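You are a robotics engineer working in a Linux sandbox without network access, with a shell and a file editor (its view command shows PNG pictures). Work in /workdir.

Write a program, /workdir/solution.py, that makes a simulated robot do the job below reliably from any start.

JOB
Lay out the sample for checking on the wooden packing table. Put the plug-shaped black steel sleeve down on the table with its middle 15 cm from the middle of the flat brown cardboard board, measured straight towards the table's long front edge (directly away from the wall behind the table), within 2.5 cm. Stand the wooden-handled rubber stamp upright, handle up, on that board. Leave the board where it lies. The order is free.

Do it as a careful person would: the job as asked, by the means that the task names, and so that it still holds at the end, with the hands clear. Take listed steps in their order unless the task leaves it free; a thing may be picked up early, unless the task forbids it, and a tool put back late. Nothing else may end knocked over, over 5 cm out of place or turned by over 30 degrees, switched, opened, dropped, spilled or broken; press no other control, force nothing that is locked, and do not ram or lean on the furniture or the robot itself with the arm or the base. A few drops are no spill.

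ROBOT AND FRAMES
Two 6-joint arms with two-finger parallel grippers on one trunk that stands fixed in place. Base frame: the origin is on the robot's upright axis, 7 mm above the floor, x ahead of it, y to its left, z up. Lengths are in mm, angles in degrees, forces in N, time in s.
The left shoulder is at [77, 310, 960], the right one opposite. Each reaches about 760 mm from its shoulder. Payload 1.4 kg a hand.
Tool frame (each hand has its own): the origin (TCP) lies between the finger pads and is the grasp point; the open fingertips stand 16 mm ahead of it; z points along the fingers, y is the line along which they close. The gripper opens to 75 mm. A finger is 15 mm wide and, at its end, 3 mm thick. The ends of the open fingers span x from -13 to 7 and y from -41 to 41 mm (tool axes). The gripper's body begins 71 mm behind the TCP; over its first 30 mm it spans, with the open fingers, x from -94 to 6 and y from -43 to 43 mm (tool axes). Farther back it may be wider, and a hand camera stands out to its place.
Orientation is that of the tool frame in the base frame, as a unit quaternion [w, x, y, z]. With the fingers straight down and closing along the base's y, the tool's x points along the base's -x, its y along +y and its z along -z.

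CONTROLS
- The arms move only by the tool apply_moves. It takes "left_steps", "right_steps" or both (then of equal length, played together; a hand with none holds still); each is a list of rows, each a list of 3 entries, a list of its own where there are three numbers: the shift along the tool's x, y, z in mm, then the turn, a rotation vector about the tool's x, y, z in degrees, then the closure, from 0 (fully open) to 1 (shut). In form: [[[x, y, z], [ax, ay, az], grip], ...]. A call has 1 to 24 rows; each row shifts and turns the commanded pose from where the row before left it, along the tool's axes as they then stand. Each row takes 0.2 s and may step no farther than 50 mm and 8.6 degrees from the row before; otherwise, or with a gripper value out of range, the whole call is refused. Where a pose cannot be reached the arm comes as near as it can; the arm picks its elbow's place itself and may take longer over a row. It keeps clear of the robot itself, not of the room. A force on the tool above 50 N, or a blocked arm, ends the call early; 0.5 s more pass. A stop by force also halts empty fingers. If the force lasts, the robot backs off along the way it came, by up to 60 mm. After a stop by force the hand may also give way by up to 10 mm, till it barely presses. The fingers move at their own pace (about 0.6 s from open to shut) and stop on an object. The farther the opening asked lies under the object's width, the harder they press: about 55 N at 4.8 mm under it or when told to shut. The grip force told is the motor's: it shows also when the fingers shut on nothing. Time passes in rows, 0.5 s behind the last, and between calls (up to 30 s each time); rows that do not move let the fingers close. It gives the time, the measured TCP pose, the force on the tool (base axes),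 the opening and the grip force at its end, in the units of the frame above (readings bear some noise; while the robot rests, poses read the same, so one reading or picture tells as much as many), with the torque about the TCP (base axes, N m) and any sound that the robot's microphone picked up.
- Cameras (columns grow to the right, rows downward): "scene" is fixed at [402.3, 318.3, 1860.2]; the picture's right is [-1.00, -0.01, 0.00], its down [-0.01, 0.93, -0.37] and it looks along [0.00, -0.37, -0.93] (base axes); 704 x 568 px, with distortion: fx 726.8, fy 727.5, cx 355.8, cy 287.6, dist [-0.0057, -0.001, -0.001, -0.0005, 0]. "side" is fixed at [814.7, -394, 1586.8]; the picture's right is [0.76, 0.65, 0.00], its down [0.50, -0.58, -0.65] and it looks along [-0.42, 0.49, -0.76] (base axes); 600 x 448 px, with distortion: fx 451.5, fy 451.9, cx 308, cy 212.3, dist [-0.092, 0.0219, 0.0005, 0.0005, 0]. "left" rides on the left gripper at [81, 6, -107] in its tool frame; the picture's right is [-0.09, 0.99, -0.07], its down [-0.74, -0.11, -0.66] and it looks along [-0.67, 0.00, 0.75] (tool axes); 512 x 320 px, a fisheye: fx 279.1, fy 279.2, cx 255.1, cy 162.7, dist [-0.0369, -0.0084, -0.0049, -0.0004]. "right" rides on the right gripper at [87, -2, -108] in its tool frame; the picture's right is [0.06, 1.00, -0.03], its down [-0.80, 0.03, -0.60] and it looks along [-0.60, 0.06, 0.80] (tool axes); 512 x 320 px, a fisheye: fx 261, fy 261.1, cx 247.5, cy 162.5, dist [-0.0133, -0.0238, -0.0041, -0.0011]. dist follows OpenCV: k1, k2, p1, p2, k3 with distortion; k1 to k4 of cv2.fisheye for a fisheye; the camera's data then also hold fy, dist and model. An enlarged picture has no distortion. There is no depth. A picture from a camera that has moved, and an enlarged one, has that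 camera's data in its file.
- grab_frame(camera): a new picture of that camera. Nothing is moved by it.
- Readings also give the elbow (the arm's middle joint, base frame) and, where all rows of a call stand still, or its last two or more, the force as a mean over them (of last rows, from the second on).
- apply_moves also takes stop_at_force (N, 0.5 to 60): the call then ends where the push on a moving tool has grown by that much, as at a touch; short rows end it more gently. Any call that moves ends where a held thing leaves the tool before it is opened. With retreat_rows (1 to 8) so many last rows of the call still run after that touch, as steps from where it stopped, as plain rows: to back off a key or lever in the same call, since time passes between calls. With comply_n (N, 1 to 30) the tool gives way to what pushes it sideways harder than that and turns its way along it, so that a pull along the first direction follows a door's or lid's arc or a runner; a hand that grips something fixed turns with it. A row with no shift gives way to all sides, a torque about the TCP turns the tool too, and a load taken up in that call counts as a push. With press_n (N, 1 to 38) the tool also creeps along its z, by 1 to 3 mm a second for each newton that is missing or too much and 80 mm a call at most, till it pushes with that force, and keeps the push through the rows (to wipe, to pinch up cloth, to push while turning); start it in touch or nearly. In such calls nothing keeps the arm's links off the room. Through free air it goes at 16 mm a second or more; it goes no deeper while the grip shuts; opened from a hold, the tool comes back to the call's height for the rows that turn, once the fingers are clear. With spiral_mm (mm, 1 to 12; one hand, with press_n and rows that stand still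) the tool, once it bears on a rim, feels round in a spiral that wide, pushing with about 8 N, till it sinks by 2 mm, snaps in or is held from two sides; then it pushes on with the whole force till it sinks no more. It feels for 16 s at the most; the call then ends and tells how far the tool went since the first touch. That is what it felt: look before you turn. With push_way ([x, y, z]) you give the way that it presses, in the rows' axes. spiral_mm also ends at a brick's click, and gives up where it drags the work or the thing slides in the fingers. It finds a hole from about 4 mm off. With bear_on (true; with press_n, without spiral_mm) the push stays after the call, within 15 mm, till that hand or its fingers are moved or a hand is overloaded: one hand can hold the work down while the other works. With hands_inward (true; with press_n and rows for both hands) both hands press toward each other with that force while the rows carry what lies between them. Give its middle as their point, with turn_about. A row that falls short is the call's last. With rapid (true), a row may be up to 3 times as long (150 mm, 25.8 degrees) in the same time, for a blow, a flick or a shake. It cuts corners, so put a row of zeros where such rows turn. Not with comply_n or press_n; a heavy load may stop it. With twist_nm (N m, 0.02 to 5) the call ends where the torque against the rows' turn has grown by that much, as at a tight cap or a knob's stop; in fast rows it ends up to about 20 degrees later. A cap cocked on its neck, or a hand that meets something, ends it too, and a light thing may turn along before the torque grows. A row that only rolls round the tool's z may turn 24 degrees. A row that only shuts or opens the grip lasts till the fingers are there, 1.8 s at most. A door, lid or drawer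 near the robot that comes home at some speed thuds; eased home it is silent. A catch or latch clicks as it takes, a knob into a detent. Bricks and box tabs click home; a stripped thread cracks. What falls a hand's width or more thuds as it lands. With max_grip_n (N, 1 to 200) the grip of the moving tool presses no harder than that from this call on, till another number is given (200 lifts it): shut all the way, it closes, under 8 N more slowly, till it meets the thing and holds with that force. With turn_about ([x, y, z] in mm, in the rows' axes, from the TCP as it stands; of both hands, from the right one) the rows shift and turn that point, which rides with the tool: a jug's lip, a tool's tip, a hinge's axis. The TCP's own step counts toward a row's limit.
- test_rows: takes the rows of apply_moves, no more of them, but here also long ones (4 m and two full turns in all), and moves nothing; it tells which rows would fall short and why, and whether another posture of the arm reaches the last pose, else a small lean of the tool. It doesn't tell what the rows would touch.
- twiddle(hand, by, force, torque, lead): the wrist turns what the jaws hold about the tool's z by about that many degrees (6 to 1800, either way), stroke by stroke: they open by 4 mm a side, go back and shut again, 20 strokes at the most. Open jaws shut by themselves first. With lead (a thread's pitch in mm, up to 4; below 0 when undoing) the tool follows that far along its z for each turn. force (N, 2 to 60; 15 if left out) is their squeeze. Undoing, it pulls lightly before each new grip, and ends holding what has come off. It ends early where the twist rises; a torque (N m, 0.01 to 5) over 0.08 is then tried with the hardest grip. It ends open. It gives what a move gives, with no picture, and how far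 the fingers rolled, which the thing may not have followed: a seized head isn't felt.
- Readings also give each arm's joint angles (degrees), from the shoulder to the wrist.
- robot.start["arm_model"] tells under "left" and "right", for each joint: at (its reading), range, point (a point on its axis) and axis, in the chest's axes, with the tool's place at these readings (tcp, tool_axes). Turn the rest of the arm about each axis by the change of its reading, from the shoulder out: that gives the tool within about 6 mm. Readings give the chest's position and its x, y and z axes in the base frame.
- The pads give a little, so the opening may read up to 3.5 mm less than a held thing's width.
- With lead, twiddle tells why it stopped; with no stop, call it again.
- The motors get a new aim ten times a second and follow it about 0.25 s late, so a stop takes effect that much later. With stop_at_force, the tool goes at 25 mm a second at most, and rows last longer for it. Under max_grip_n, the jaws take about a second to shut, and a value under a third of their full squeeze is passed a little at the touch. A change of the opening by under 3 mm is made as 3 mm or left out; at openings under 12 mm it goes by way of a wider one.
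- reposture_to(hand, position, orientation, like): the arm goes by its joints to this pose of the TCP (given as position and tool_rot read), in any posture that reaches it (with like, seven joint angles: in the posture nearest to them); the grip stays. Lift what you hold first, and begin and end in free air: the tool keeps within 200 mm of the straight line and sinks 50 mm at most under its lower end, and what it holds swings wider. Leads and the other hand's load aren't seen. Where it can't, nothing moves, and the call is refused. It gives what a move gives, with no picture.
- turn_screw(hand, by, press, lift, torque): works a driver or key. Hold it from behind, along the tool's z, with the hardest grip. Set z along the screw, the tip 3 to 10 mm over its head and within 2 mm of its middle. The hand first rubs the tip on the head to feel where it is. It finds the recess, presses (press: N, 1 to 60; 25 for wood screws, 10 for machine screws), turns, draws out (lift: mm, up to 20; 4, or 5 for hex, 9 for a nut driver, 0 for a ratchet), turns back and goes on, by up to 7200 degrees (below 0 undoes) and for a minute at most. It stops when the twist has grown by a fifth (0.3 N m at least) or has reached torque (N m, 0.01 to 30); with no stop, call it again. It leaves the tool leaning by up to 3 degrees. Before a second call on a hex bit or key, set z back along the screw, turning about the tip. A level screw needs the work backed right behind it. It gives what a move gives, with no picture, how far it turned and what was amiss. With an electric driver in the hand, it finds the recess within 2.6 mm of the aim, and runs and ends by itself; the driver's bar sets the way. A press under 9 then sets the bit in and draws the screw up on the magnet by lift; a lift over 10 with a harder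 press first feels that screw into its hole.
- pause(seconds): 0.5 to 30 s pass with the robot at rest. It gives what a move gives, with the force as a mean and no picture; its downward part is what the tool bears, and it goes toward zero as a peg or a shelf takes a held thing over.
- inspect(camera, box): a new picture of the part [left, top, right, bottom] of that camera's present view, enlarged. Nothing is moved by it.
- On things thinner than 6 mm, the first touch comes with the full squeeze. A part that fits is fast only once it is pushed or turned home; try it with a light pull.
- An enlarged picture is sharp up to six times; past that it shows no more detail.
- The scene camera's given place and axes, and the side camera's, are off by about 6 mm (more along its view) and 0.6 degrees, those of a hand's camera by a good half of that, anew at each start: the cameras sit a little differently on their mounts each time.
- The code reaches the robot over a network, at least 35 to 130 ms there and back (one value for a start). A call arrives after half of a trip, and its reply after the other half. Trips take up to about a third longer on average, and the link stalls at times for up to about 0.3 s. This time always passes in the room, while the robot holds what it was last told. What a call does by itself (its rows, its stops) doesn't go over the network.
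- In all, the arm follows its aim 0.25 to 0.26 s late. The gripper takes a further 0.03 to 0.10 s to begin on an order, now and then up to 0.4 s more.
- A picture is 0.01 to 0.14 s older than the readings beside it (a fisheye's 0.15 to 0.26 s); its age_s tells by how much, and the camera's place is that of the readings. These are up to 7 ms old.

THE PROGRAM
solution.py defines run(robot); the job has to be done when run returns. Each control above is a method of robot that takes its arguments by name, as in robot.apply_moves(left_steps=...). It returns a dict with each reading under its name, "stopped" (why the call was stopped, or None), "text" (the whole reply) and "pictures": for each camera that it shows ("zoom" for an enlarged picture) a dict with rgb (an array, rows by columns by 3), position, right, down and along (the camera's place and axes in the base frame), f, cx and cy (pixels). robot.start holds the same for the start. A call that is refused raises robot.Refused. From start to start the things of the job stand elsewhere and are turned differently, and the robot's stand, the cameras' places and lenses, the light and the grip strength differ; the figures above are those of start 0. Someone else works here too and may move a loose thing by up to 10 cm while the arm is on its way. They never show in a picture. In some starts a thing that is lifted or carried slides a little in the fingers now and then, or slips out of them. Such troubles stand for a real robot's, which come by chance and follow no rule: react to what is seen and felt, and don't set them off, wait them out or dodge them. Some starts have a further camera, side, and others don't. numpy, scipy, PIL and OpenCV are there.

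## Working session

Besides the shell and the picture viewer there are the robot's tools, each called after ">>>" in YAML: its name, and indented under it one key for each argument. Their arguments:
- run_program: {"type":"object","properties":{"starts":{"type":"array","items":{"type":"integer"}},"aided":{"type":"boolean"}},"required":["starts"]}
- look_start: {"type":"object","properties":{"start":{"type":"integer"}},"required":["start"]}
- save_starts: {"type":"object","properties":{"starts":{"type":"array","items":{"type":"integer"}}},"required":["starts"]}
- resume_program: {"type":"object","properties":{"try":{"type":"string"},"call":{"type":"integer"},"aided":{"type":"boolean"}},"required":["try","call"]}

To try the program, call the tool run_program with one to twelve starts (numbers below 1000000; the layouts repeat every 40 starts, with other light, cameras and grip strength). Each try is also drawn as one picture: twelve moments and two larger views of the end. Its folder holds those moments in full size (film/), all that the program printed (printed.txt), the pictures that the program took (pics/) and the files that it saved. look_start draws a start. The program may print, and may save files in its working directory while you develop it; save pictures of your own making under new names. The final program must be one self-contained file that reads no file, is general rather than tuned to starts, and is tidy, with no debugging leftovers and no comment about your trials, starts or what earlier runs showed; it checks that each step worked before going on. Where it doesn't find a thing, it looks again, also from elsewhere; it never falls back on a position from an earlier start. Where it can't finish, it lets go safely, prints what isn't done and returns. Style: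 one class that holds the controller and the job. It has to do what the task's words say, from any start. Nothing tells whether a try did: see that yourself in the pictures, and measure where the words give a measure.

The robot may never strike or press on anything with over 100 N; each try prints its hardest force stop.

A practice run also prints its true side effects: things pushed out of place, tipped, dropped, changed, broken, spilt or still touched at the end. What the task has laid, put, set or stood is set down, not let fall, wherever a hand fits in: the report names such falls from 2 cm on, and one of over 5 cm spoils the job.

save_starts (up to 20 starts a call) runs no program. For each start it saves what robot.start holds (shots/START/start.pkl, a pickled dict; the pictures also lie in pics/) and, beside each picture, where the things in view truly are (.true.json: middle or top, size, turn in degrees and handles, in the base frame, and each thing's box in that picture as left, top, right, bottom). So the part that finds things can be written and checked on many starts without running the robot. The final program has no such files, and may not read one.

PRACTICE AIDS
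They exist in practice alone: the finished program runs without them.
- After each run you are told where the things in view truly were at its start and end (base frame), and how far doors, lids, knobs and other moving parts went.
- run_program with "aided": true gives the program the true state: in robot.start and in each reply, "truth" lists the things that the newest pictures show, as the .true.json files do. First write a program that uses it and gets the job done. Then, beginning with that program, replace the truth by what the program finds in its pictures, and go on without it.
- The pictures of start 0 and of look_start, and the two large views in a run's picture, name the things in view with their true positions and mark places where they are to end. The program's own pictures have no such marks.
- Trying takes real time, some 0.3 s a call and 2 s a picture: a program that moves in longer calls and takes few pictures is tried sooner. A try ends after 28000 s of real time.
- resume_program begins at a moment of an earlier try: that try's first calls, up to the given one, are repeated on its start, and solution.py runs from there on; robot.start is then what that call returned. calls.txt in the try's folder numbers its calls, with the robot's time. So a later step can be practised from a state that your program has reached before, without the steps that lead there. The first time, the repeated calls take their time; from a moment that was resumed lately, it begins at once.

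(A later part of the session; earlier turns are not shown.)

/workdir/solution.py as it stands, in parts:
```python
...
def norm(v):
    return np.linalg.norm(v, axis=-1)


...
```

View /tmp/o.png

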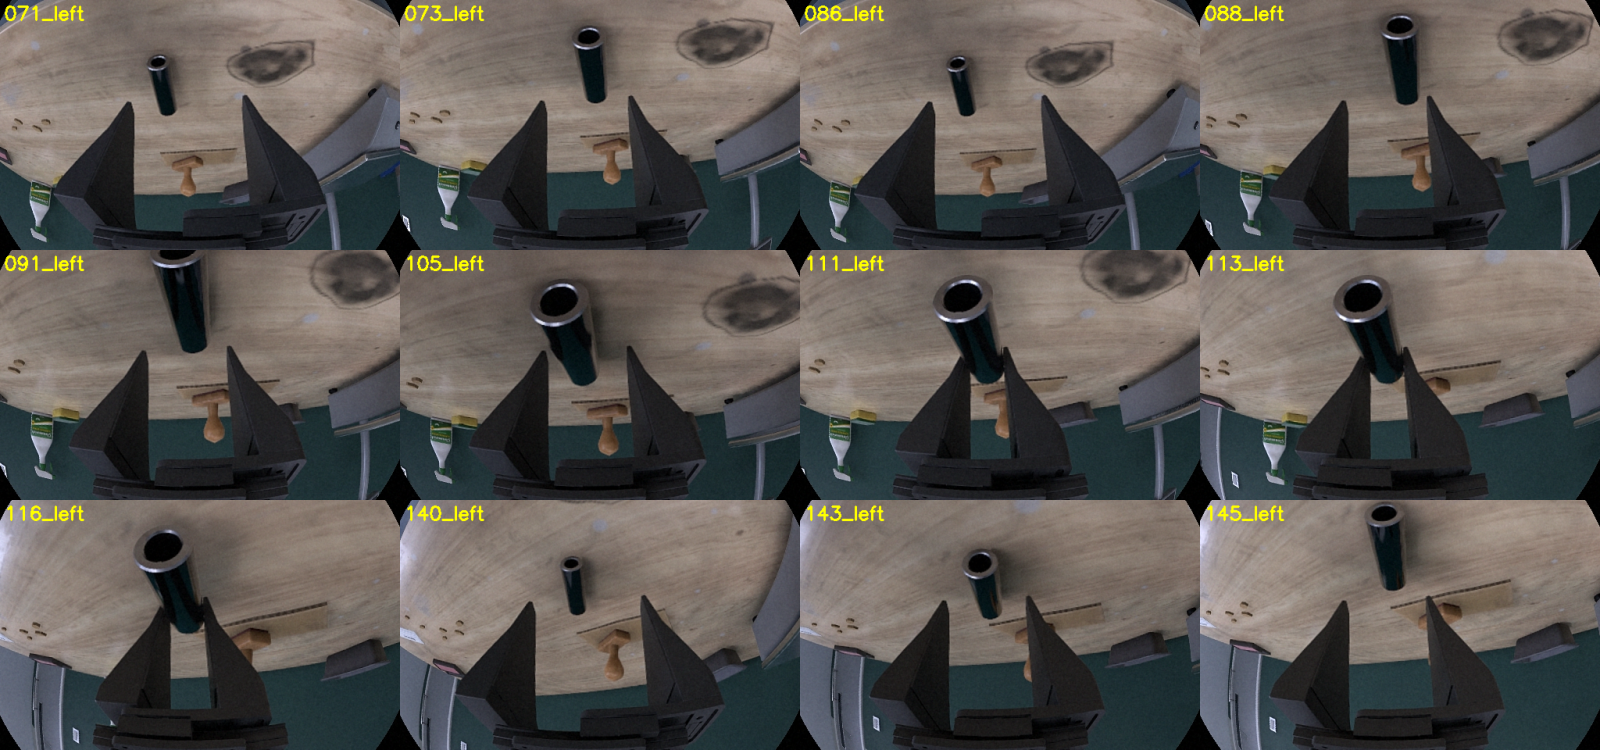

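>>> run_program:
  starts: [250,251,252,254,255,258,259,260,263,265,270,317]

```text
start 250: the program ran to its end; ended at 124 s after 109 calls; force stops 0; side effects: none; picture: runs/035_start250/film.png
truly, at the start (base frame, mm): steel sleeve middle [417.0, 78.0, 853.0], turned 162.0 degrees; packing table top top [680.0, 3.0, 841.0], turned -96.0 degrees; rubber stamp middle [380.0, -51.0, 879.0], turned -169.0 degrees; cardboard offcut middle [675.0, 42.0, 844.0], turned 84.0 degrees; cardboard crumb middle [508.0, -207.0, 843.0], turned 89.0 degrees; cardboard crumb middle [397.0, -341.0, 843.0], turned -155.0 degrees; cardboard crumb middle [493.0, -283.0, 843.0], turned -148.0 degrees; cardboard crumb middle [446.0, -336.0, 843.0], turned -108.0 degrees; cardboard crumb middle [523.0, -247.0, 843.0], turned -149.0 degrees; cardboard crumb middle [510.0, -323.0, 843.0], turned 95.0 degrees
truly, at the end (base frame, mm): steel sleeve middle [530.0, 56.0, 853.0], turned 162.0 degrees; packing table top top [680.0, 3.0, 841.0], turned -96.0 degrees; rubber stamp middle [677.0, 41.0, 884.0], turned -144.0 degrees; cardboard offcut middle [682.0, 39.0, 844.0], turned 84.0 degrees; cardboard crumb middle [397.0, -341.0, 843.0], turned -155.0 degrees; cardboard crumb middle [446.0, -336.0, 843.0], turned -108.0 degrees; cardboard crumb middle [493.0, -283.0, 843.0], turned -148.0 degrees; cardboard crumb middle [510.0, -323.0, 843.0], turned 95.0 degrees; cardboard crumb middle [508.0, -207.0, 843.0], turned 89.0 degrees; cardboard crumb middle [523.0, -247.0, 843.0], turned -149.0 degrees; batch card middle [386.0, -551.0, 843.0], turned -125.0 degrees; shop scale tare button middle [489.0, 573.0, 903.0], slid to -0.0 (shut 0.0, open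 2.0)
truly, parts that move: shop scale tare button slides from 0 (shut) to 2 (open) mm: -0 at the start, -0 to -0 on the way, -0 at the end
Done.

start 251: the program ran to its end; ended at 135 s after 123 calls; force stops 0; side effects: none; picture: runs/035_start251/film.png
truly, at the start (base frame, mm): steel sleeve middle [619.0, 43.0, 865.0], turned 179.0 degrees; packing table top top [667.0, -146.0, 853.0], turned -95.0 degrees; rubber stamp middle [530.0, -215.0, 891.0], turned -59.0 degrees; cardboard offcut middle [593.0, -92.0, 856.0], turned 85.0 degrees; cardboard crumb middle [500.0, -358.0, 855.0], turned 90.0 degrees; cardboard crumb middle [516.0, -398.0, 855.0], turned -148.0 degrees; cardboard crumb middle [486.0, -434.0, 855.0], turned -147.0 degrees; cardboard crumb middle [392.0, -493.0, 855.0], turned -154.0 degrees; cardboard crumb middle [441.0, -488.0, 855.0], turned -107.0 degrees; cardboard crumb middle [504.0, -474.0, 855.0], turned 96.0 degrees
truly, at the end (base frame, mm): steel sleeve middle [445.0, -89.0, 865.0], turned 166.0 degrees; packing table top top [667.0, -146.0, 853.0], turned -95.0 degrees; rubber stamp middle [591.0, -93.0, 896.0], turned -73.0 degrees; cardboard offcut middle [595.0, -91.0, 856.0], turned 85.0 degrees; cardboard crumb middle [392.0, -493.0, 855.0], turned -154.0 degrees; cardboard crumb middle [500.0, -358.0, 855.0], turned 90.0 degrees; cardboard crumb middle [441.0, -488.0, 855.0], turned -107.0 degrees; cardboard crumb middle [486.0, -434.0, 855.0], turned -147.0 degrees; cardboard crumb middle [516.0, -398.0, 855.0], turned -148.0 degrees; cardboard crumb middle [504.0, -474.0, 855.0], turned 96.0 degrees
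truly, parts that move: shop scale tare button slides from 0 (shut) to 2 (open) mm: -0 at the start, -0 to -0 on the way, -0 at the end
Done.

start 252: the program ran to its end; ended at 127 s after 113 calls; force stops 0; side effects: none; picture: runs/035_start252/film.png
truly, at the start (base frame, mm): steel sleeve middle [417.0, 340.0, 933.0], turned -154.0 degrees; packing table top top [581.0, 592.0, 921.0], turned -45.0 degrees; rubber stamp middle [615.0, 135.0, 962.0], turned -144.0 degrees; cardboard offcut middle [676.0, 494.0, 923.0], turned 135.0 degrees; shop scale tare button middle [384.0, 818.0, 988.0], slid to -0.0 (shut 0.0, open 2.0); shop scale middle [297.0, 956.0, 1141.0], turned 9.0 degrees
truly, at the end (base frame, mm): steel sleeve middle [572.0, 387.0, 933.0], turned -154.0 degrees; packing table top top [581.0, 592.0, 921.0], turned -45.0 degrees; rubber stamp middle [671.0, 484.0, 967.0], turned -107.0 degrees; cardboard offcut middle [677.0, 494.0, 923.0], turned 135.0 degrees; cardboard crumb middle [638.0, 304.0, 923.0], turned 139.0 degrees
truly, parts that move: shop scale tare button slides from 0 (shut) to 2 (open) mm: -0 at the start, -0 to -0 on the way, -0 at the end
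Done.

start 254: the program ran to its end; ended at 179 s after 165 calls; force stops 0; side effects: none; picture: runs/035_start254/film.png
truly, at the start (base frame, mm): steel sleeve middle [390.0, 171.0, 846.0], turned 163.0 degrees; packing table top top [683.0, -84.0, 835.0], turned -89.0 degrees; rubber stamp middle [480.0, -250.0, 872.0], turned -72.0 degrees; cardboard offcut middle [660.0, -157.0, 837.0], turned 91.0 degrees; shop scale tare button middle [446.0, 397.0, 896.0], slid to -0.0 (shut 0.0, open 2.0); shop scale middle [594.0, 406.0, 1035.0], turned -109.0 degrees; cardboard crumb middle [540.0, -310.0, 837.0], turned 96.0 degrees; cardboard crumb middle [447.0, -455.0, 837.0], turned -148.0 degrees; cardboard crumb middle [559.0, -348.0, 837.0], turned -142.0 degrees; cardboard crumb middle [534.0, -386.0, 837.0], turned -141.0 degrees; cardboard crumb middle [495.0, -444.0, 837.0], turned -101.0 degrees; cardboard crumb middle [556.0, -424.0, 837.0], turned 102.0 degrees
truly, at the end (base frame, mm): steel sleeve middle [505.0, -163.0, 847.0], turned 173.0 degrees; packing table top top [683.0, -84.0, 835.0], turned -89.0 degrees; rubber stamp middle [663.0, -158.0, 877.0], turned -90.0 degrees; cardboard offcut middle [660.0, -157.0, 837.0], turned 91.0 degrees; shop scale tare button middle [446.0, 397.0, 896.0], slid to -0.0 (shut 0.0, open 2.0); cardboard crumb middle [447.0, -455.0, 837.0], turned -148.0 degrees; cardboard crumb middle [495.0, -444.0, 837.0], turned -101.0 degrees; cardboard crumb middle [540.0, -310.0, 837.0], turned 96.0 degrees; cardboard crumb middle [534.0, -386.0, 837.0], turned -141.0 degrees; cardboard crumb middle [559.0, -348.0, 837.0], turned -142.0 degrees; shop scale middle [594.0, 406.0, 1035.0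], turned -109.0 degrees; cardboard crumb middle [556.0, -424.0, 837.0], turned 102.0 degrees
truly, parts that move: shop scale tare button slides from 0 (shut) to 2 (open) mm: -0 at the start, -0 to -0 on the way, -0 at the end
Done.

start 255: the program ran to its end; ended at 125 s after 113 calls; force stops 0; side effects: none; picture: runs/035_start255/film.png
truly, at the start (base frame, mm): steel sleeve middle [467.0, 223.0, 882.0], turned 174.0 degrees; packing table top top [674.0, 206.0, 871.0], turned -89.0 degrees; rubber stamp middle [376.0, -105.0, 909.0], turned -165.0 degrees; cardboard offcut middle [725.0, 132.0, 873.0], turned 91.0 degrees; cardboard crumb middle [428.0, -179.0, 873.0], turned -148.0 degrees; batch card middle [472.0, -381.0, 872.0], turned -48.0 degrees; cardboard crumb middle [477.0, -168.0, 873.0], turned -101.0 degrees; cardboard crumb middle [541.0, -147.0, 872.0], turned 102.0 degrees; cardboard crumb middle [518.0, -108.0, 873.0], turned -142.0 degrees; cardboard crumb middle [545.0, -69.0, 873.0], turned -142.0 degrees; cardboard crumb middle [525.0, -29.0, 872.0], turned 96.0 degrees; shop scale tare button middle [590.0, 593.0, 934.0], slid to -0.0 (shut 0.0, open 2.0); ink pad middle [761.0, -354.0, 878.0], turned -64.0 degrees
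truly, at the end (base frame, mm): steel sleeve middle [581.0, 129.0, 882.0], turned 174.0 degrees; packing table top top [674.0, 206.0, 871.0], turned -89.0 degrees; rubber stamp middle [727.0, 131.0, 914.0], turned -103.0 degrees; cardboard offcut middle [725.0, 132.0, 873.0], turned 91.0 degrees; cardboard crumb middle [428.0, -179.0, 873.0], turned -148.0 degrees; batch card middle [472.0, -381.0, 872.0], turned -48.0 degrees; cardboard crumb middle [477.0, -168.0, 873.0], turned -101.0 degrees; cardboard crumb middle [518.0, -108.0, 873.0], turned -142.0 degrees; cardboard crumb middle [541.0, -147.0, 872.0], turned 102.0 degrees; cardboard crumb middle [545.0, -69.0, 873.0], turned -142.0 degrees
truly, parts that move: shop scale tare button slides from 0 (shut) to 2 (open) mm: -0 at the start, -0 to -0 on the way, -0 at the end
Done.

start 258: the program ran to its end; ended at 123 s after 110 calls; force stops 0; side effects: none; picture: runs/035_start258/film.png
truly, at the start (base frame, mm): steel sleeve middle [501.0, 152.0, 862.0], turned -171.0 degrees; packing table top top [747.0, 18.0, 851.0], turned -91.0 degrees; rubber stamp middle [439.0, -218.0, 889.0], turned 151.0 degrees; cardboard offcut middle [677.0, -2.0, 853.0], turned 89.0 degrees; cardboard crumb middle [494.0, -354.0, 852.0], turned -150.0 degrees; cardboard crumb middle [593.0, -209.0, 853.0], turned 94.0 degrees; cardboard crumb middle [542.0, -345.0, 853.0], turned -103.0 degrees; cardboard crumb middle [584.0, -287.0, 853.0], turned -144.0 degrees; cardboard crumb middle [611.0, -249.0, 853.0], turned -144.0 degrees
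truly, at the end (base frame, mm): steel sleeve middle [536.0, 5.0, 862.0], turned 146.0 degrees; packing table top top [747.0, 18.0, 851.0], turned -91.0 degrees; rubber stamp middle [679.0, -14.0, 893.0], turned 140.0 degrees; cardboard offcut middle [681.0, 0.0, 853.0], turned 89.0 degrees; cardboard crumb middle [494.0, -354.0, 852.0], turned -150.0 degrees; cardboard crumb middle [542.0, -345.0, 853.0], turned -103.0 degrees; cardboard crumb middle [584.0, -287.0, 853.0], turned -144.0 degrees; cardboard crumb middle [593.0, -209.0, 853.0], turned 94.0 degrees; cardboard crumb middle [605.0, -327.0, 853.0], turned 100.0 degrees; cardboard crumb middle [611.0, -249.0, 853.0], turned -144.0 degrees
Done.

start 259: the program ran to its end; ended at 129 s after 112 calls; force stops 0; side effects: none; picture: runs/035_start259/film.png
truly, at the start (base frame, mm): steel sleeve middle [531.0, 81.0, 871.0], turned -177.0 degrees; packing table top top [666.0, -93.0, 859.0], turned -92.0 degrees; rubber stamp middle [423.0, -346.0, 897.0], turned -140.0 degrees; cardboard offcut middle [591.0, -77.0, 862.0], turned 88.0 degrees; cardboard crumb middle [402.0, -458.0, 861.0], turned -151.0 degrees; cardboard crumb middle [506.0, -316.0, 861.0], turned 92.0 degrees; cardboard crumb middle [452.0, -450.0, 861.0], turned -105.0 degrees; cardboard crumb middle [495.0, -393.0, 861.0], turned -145.0 degrees; cardboard crumb middle [523.0, -356.0, 861.0], turned -145.0 degrees; shop scale tare button middle [592.0, 415.0, 922.0], slid to -0.0 (shut 0.0, open 2.0); cardboard crumb middle [515.0, -433.0, 861.0], turned 99.0 degrees; shop scale middle [739.0, 384.0, 1063.0], turned -124.0 degrees; batch card middle [447.0, -681.0, 860.0], turned -112.0 degrees
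truly, at the end (base frame, mm): steel sleeve middle [447.0, -67.0, 871.0], turned 136.0 degrees; packing table top top [666.0, -93.0, 859.0], turned -92.0 degrees; rubber stamp middle [591.0, -78.0, 902.0], turned -109.0 degrees; cardboard offcut middle [592.0, -77.0, 862.0], turned 88.0 degrees; cardboard crumb middle [402.0, -458.0, 861.0], turned -151.0 degrees; cardboard crumb middle [452.0, -450.0, 861.0], turned -105.0 degrees; cardboard crumb middle [506.0, -316.0, 861.0], turned 92.0 degrees; cardboard crumb middle [495.0, -393.0, 861.0], turned -145.0 degrees; cardboard crumb middle [523.0, -356.0, 861.0], turned -145.0 degrees; cardboard crumb middle [515.0, -433.0, 861.0], turned 99.0 degrees
truly, parts that move: shop scale tare button slides from 0 (shut) to 2 (open) mm: -0 at the start, -0 to -0 on the way, -0 at the end
Done.

start 260: the program ran to its end; ended at 127 s after 110 calls; force stops 0; side effects: none; picture: runs/035_start260/film.png
truly, at the start (base frame, mm): steel sleeve middle [415.0, 41.0, 854.0], turned -173.0 degrees; packing table top top [700.0, -53.0, 842.0], turned -89.0 degrees; rubber stamp middle [441.0, -90.0, 879.0], turned 14.0 degrees; cardboard offcut middle [709.0, 100.0, 845.0], turned 91.0 degrees; cardboard crumb middle [557.0, -280.0, 844.0], turned 96.0 degrees; shop scale tare button middle [562.0, 465.0, 904.0], slid to -0.0 (shut 0.0, open 2.0); cardboard crumb middle [576.0, -318.0, 844.0], turned -142.0 degrees; cardboard crumb middle [465.0, -424.0, 844.0], turned -148.0 degrees; cardboard crumb middle [552.0, -356.0, 844.0], turned -141.0 degrees; cardboard crumb middle [512.0, -414.0, 844.0], turned -101.0 degrees
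truly, at the end (base frame, mm): steel sleeve middle [558.0, 91.0, 854.0], turned 158.0 degrees; packing table top top [700.0, -53.0, 842.0], turned -89.0 degrees; rubber stamp middle [717.0, 103.0, 884.0], turned 18.0 degrees; cardboard offcut middle [709.0, 100.0, 845.0], turned 91.0 degrees; cardboard crumb middle [465.0, -424.0, 844.0], turned -148.0 degrees; cardboard crumb middle [512.0, -414.0, 844.0], turned -101.0 degrees; cardboard crumb middle [552.0, -356.0, 844.0], turned -141.0 degrees; cardboard crumb middle [557.0, -280.0, 844.0], turned 96.0 degrees; shop scale tare button middle [562.0, 465.0, 904.0], slid to -0.0 (shut 0.0, open 2.0); cardboard crumb middle [576.0, -318.0, 844.0], turned -142.0 degrees; cardboard crumb middle [573.0, -394.0, 844.0], turned 102.0 degrees
truly, parts that move: shop scale tare button slides from 0 (shut) to 2 (open) mm: -0 at the start, -0 to -0 on the way, -0 at the end
Done.

start 263: the program ran to its end; ended at 183 s after 152 calls; force stops 0; side effects: none; picture: runs/035_start263/film.png
truly, at the start (base frame, mm): steel sleeve middle [325.0, -641.0, 942.0], turned 94.0 degrees; packing table top top [214.0, -858.0, 929.0], turned 179.0 degrees; rubber stamp middle [145.0, -584.0, 970.0], turned 157.0 degrees; cardboard offcut middle [131.0, -969.0, 932.0], turned -1.0 degrees; cardboard crumb middle [-27.0, -691.0, 932.0], turned 3.0 degrees; cardboard crumb middle [-69.0, -710.0, 932.0], turned 125.0 degrees; cardboard crumb middle [-110.0, -681.0, 931.0], turned 126.0 degrees; cardboard crumb middle [-152.0, -702.0, 931.0], turned 10.0 degrees; cardboard crumb middle [-172.0, -635.0, 932.0], turned 166.0 degrees; cardboard crumb middle [-181.0, -582.0, 932.0], turned 120.0 degrees
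truly, at the end (base frame, mm): steel sleeve middle [148.0, -820.0, 942.0], turned 96.0 degrees; packing table top top [214.0, -858.0, 929.0], turned 179.0 degrees; rubber stamp middle [132.0, -979.0, 975.0], turned 175.0 degrees; cardboard offcut middle [131.0, -969.0, 932.0], turned -1.0 degrees
Trouble: the stamp has slid to the fingertips
Done.

start 265: the program ran to its end; ended at 130 s after 116 calls; force stops 0; side effects: none; picture: runs/035_start265/film.png
truly, at the start (base frame, mm): steel sleeve middle [507.0, 104.0, 848.0], turned 171.0 degrees; packing table top top [701.0, -17.0, 836.0], turned -86.0 degrees; rubber stamp middle [485.0, -311.0, 873.0], turned 178.0 degrees; cardboard offcut middle [731.0, -108.0, 839.0], turned 94.0 degrees; shop scale tare button middle [522.0, 408.0, 897.0], slid to -0.0 (shut 0.0, open 2.0); cardboard crumb middle [483.0, -397.0, 838.0], turned -145.0 degrees; cardboard crumb middle [569.0, -249.0, 838.0], turned 98.0 degrees; cardboard crumb middle [530.0, -384.0, 838.0], turned -99.0 degrees; cardboard crumb middle [566.0, -325.0, 838.0], turned -139.0 degrees; cardboard crumb middle [589.0, -286.0, 838.0], turned -139.0 degrees; cardboard crumb middle [589.0, -362.0, 838.0], turned 105.0 degrees; batch card middle [499.0, -516.0, 837.0], turned -31.0 degrees; shop scale middle [668.0, 431.0, 1035.0], turned -104.0 degrees
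truly, at the end (base frame, mm): steel sleeve middle [592.0, -110.0, 848.0], turned -166.0 degrees; packing table top top [701.0, -17.0, 836.0], turned -86.0 degrees; rubber stamp middle [732.0, -107.0, 878.0], turned -164.0 degrees; cardboard offcut middle [736.0, -106.0, 839.0], turned 94.0 degrees; shop scale tare button middle [522.0, 408.0, 897.0], slid to -0.0 (shut 0.0, open 2.0); cardboard crumb middle [483.0, -397.0, 838.0], turned -145.0 degrees; cardboard crumb middle [530.0, -384.0, 838.0], turned -99.0 degrees; cardboard crumb middle [566.0, -325.0, 838.0], turned -139.0 degrees; cardboard crumb middle [569.0, -249.0, 838.0], turned 98.0 degrees; batch card middle [499.0, -516.0, 837.0], turned -31.0 degrees; cardboard crumb middle [589.0, -286.0, 838.0], turned -139.0 degrees; cardboard crumb middle [589.0, -362.0, 838.0], turned 105.0 degrees
truly, parts that move: shop scale tare button slides from 0 (shut) to 2 (open) mm: -0 at the start, -0 to -0 on the way, -0 at the end
Done.

start 270: the program ran to its end; ended at 138 s after 119 calls; force stops 0; side effects: none; picture: runs/035_start270/film.png
truly, at the start (base frame, mm): steel sleeve middle [533.0, 192.0, 874.0], turned 177.0 degrees; packing table top top [715.0, 29.0, 863.0], turned -86.0 degrees; rubber stamp middle [475.0, -231.0, 901.0], turned 10.0 degrees; cardboard offcut middle [692.0, 28.0, 865.0], turned 94.0 degrees; shop scale tare button middle [556.0, 393.0, 925.0], slid to -0.0 (shut 0.0, open 2.0); cardboard crumb middle [493.0, -362.0, 865.0], turned -145.0 degrees; cardboard crumb middle [542.0, -349.0, 865.0], turned -98.0 degrees; cardboard crumb middle [579.0, -288.0, 865.0], turned -138.0 degrees; cardboard crumb middle [581.0, -210.0, 865.0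], turned 99.0 degrees; cardboard crumb middle [604.0, -325.0, 865.0], turned 106.0 degrees; cardboard crumb middle [603.0, -247.0, 865.0], turned -139.0 degrees; shop scale middle [606.0, 535.0, 1067.0], turned -42.0 degrees; batch card middle [616.0, -557.0, 864.0], turned -68.0 degrees
truly, at the end (base frame, mm): steel sleeve middle [544.0, 14.0, 874.0], turned 151.0 degrees; packing table top top [715.0, 29.0, 863.0], turned -86.0 degrees; rubber stamp middle [689.0, 16.0, 905.0], turned 39.0 degrees; cardboard offcut middle [692.0, 28.0, 865.0], turned 94.0 degrees; cardboard crumb middle [493.0, -362.0, 865.0], turned -145.0 degrees; shop scale tare button middle [556.0, 393.0, 925.0], slid to -0.0 (shut 0.0, open 2.0); cardboard crumb middle [542.0, -349.0, 865.0], turned -98.0 degrees; cardboard crumb middle [579.0, -288.0, 865.0], turned -138.0 degrees; cardboard crumb middle [581.0, -210.0, 865.0], turned 99.0 degrees; cardboard crumb middle [604.0, -325.0, 865.0], turned 106.0 degrees; cardboard crumb middle [603.0, -247.0, 865.0], turned -139.0 degrees
truly, parts that move: shop scale tare button slides from 0 (shut) to 2 (open) mm: -0 at the start, -0 to -0 on the way, -0 at the end
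Done.

start 317: the program ran to its end; ended at 141 s after 113 calls; force stops 0; side effects: none; picture: runs/035_start317/film.png
truly, at the start (base frame, mm): steel sleeve middle [522.0, 214.0, 933.0], turned -158.0 degrees; packing table top top [802.0, 123.0, 921.0], turned -87.0 degrees; rubber stamp middle [468.0, -144.0, 962.0], turned -88.0 degrees; cardboard offcut middle [758.0, 83.0, 924.0], turned 93.0 degrees; cardboard crumb middle [556.0, -293.0, 923.0], turned -146.0 degrees; cardboard crumb middle [608.0, -280.0, 923.0], turned -99.0 degrees; cardboard crumb middle [649.0, -214.0, 923.0], turned -140.0 degrees; cardboard crumb middle [674.0, -255.0, 923.0], turned 104.0 degrees; cardboard crumb middle [653.0, -131.0, 923.0], turned 98.0 degrees; cardboard crumb middle [675.0, -172.0, 923.0], turned -140.0 degrees; batch card middle [652.0, -509.0, 922.0], turned -110.0 degrees
truly, at the end (base frame, mm): steel sleeve middle [609.0, 77.0, 933.0], turned 157.0 degrees; packing table top top [802.0, 123.0, 921.0], turned -87.0 degrees; rubber stamp middle [739.0, 107.0, 967.0], turned -83.0 degrees; cardboard offcut middle [758.0, 83.0, 924.0], turned 93.0 degrees; cardboard crumb middle [556.0, -293.0, 923.0], turned -146.0 degrees; cardboard crumb middle [608.0, -280.0, 923.0], turned -99.0 degrees
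Done.
```

```bash
cd /workdir && python3 - <<'E'
import numpy as np
# start: table yaw, board start xy, board end xy, sleeve end xy, stamp end xy, stamp z start/end
D={277:(-87,758,83,758,83,608,83,735,100,962,967),240:(-83,695,-50,695,-50,550,-69,693,-44,882,887),241:(-92,612,-29,612,-29,457,-33,614,-29,951,956),
242:(-94,598,-90,601,-89,450,-79,596,-88,915,920),243:(-88,677,-173,677,-173,528,-176,679,-167,904,909),244:(-90,686,7,686,7,531,7,690,-17,890,894),
245:(-92,715,132,716,132,566,146,708,129,882,887),247:(-97,625,-74,625,-74,484,-47,622,-82,880,885),249:(-129,606,-575,606,-575,491,-481,603,-581,950,955),
250:(-96,675,42,682,39,530,56,677,41,879,884),251:(-95,593,-92,595,-91,445,-89,591,-93,891,896),252:(-45,676,494,677,494,572,387,671,484,962,967),
254:(-89,660,-157,660,-157,505,-163,663,-158,872,877),255:(-89,725,132,725,132,581,129,727,131,909,914),258:(-91,677,-2,681,0,536,5,679,-14,889,893),
259:(-92,591,-77,592,-77,447,-67,591,-78,897,902),260:(-89,709,100,709,100,558,91,717,103,879,884),263:(179,131,-969,131,-969,148,-820,132,-979,970,975),
265:(-86,731,-108,736,-106,592,-110,732,-107,873,878),270:(-86,692,28,692,28,544,14,689,16,901,905),317:(-87,758,83,758,83,609,77,739,107,962,967)}
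for s,v in D.items():
    a=np.radians(v[0]-90); o=np.array([np.cos(a),np.sin(a)]); b0,b,sl,st=np.reshape(v[1:9],(4,2))
    print(s,'sleeve %.0f'%np.linalg.norm(sl-b-150*o),'stamp along %.0f across %.0f up %d'%(abs((st-b)@[-o[1],o[0]]),abs((st-b)@o),v[10]-v[9]),'board %.0f'%np.linalg.norm(b-b0))
E
md5sum solution.py runs/034_start277/solution.py runs/035_start317/solution.py; grep -n -i -E "truth|pickle|open\(|debug|trial" solution.py; awk 'length>110' solution.py | wc -l
```

```text
277 sleeve 8 stamp along 18 across 22 up 5 board 0
240 sleeve 4 stamp along 6 across 1 up 5 board 0
241 sleeve 11 stamp along 0 across 2 up 5 board 0
242 sleeve 1 stamp along 1 across 5 up 5 board 3
243 sleeve 2 stamp along 6 across 2 up 5 board 0
244 sleeve 5 stamp along 24 across 4 up 4 board 0
245 sleeve 9 stamp along 3 across 8 up 5 board 1
247 sleeve 12 stamp along 8 across 2 up 5 board 0
249 sleeve 2 stamp along 7 across 1 up 5 board 0
250 sleeve 3 stamp along 1 across 5 up 5 board 8
251 sleeve 11 stamp along 2 across 4 up 5 board 2
252 sleeve 1 stamp along 3 across 11 up 5 board 1
254 sleeve 6 stamp along 1 across 3 up 5 board 0
255 sleeve 6 stamp along 1 across 2 up 5 board 0
258 sleeve 6 stamp along 14 across 2 up 4 board 4
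259 sleeve 7 stamp along 1 across 1 up 5 board 1
260 sleeve 6 stamp along 3 across 8 up 5 board 0
263 sleeve 14 stamp along 1 across 10 up 5 board 0
265 sleeve 9 stamp along 1 across 4 up 5 board 5
270 sleeve 4 stamp along 12 across 4 up 4 board 0
317 sleeve 2 stamp along 25 across 18 up 5 board 0
6d880005b7a36ed3e4243689d8348622  solution.py
6d880005b7a36ed3e4243689d8348622  runs/034_start277/solution.py
6d880005b7a36ed3e4243689d8348622  runs/035_start317/solution.py
0
```

View /workdir/runs/035_start263/film.png

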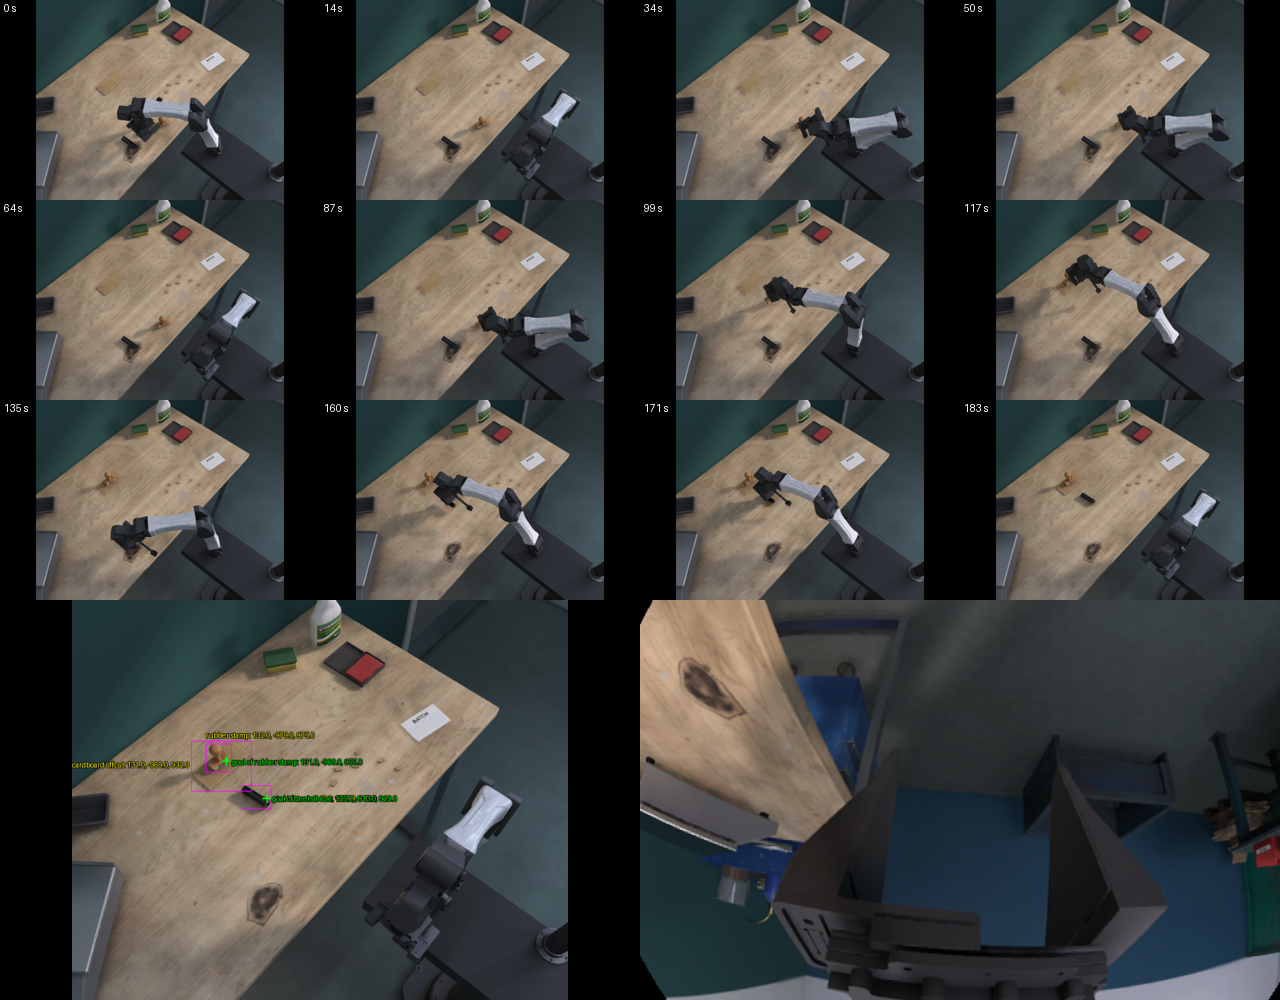

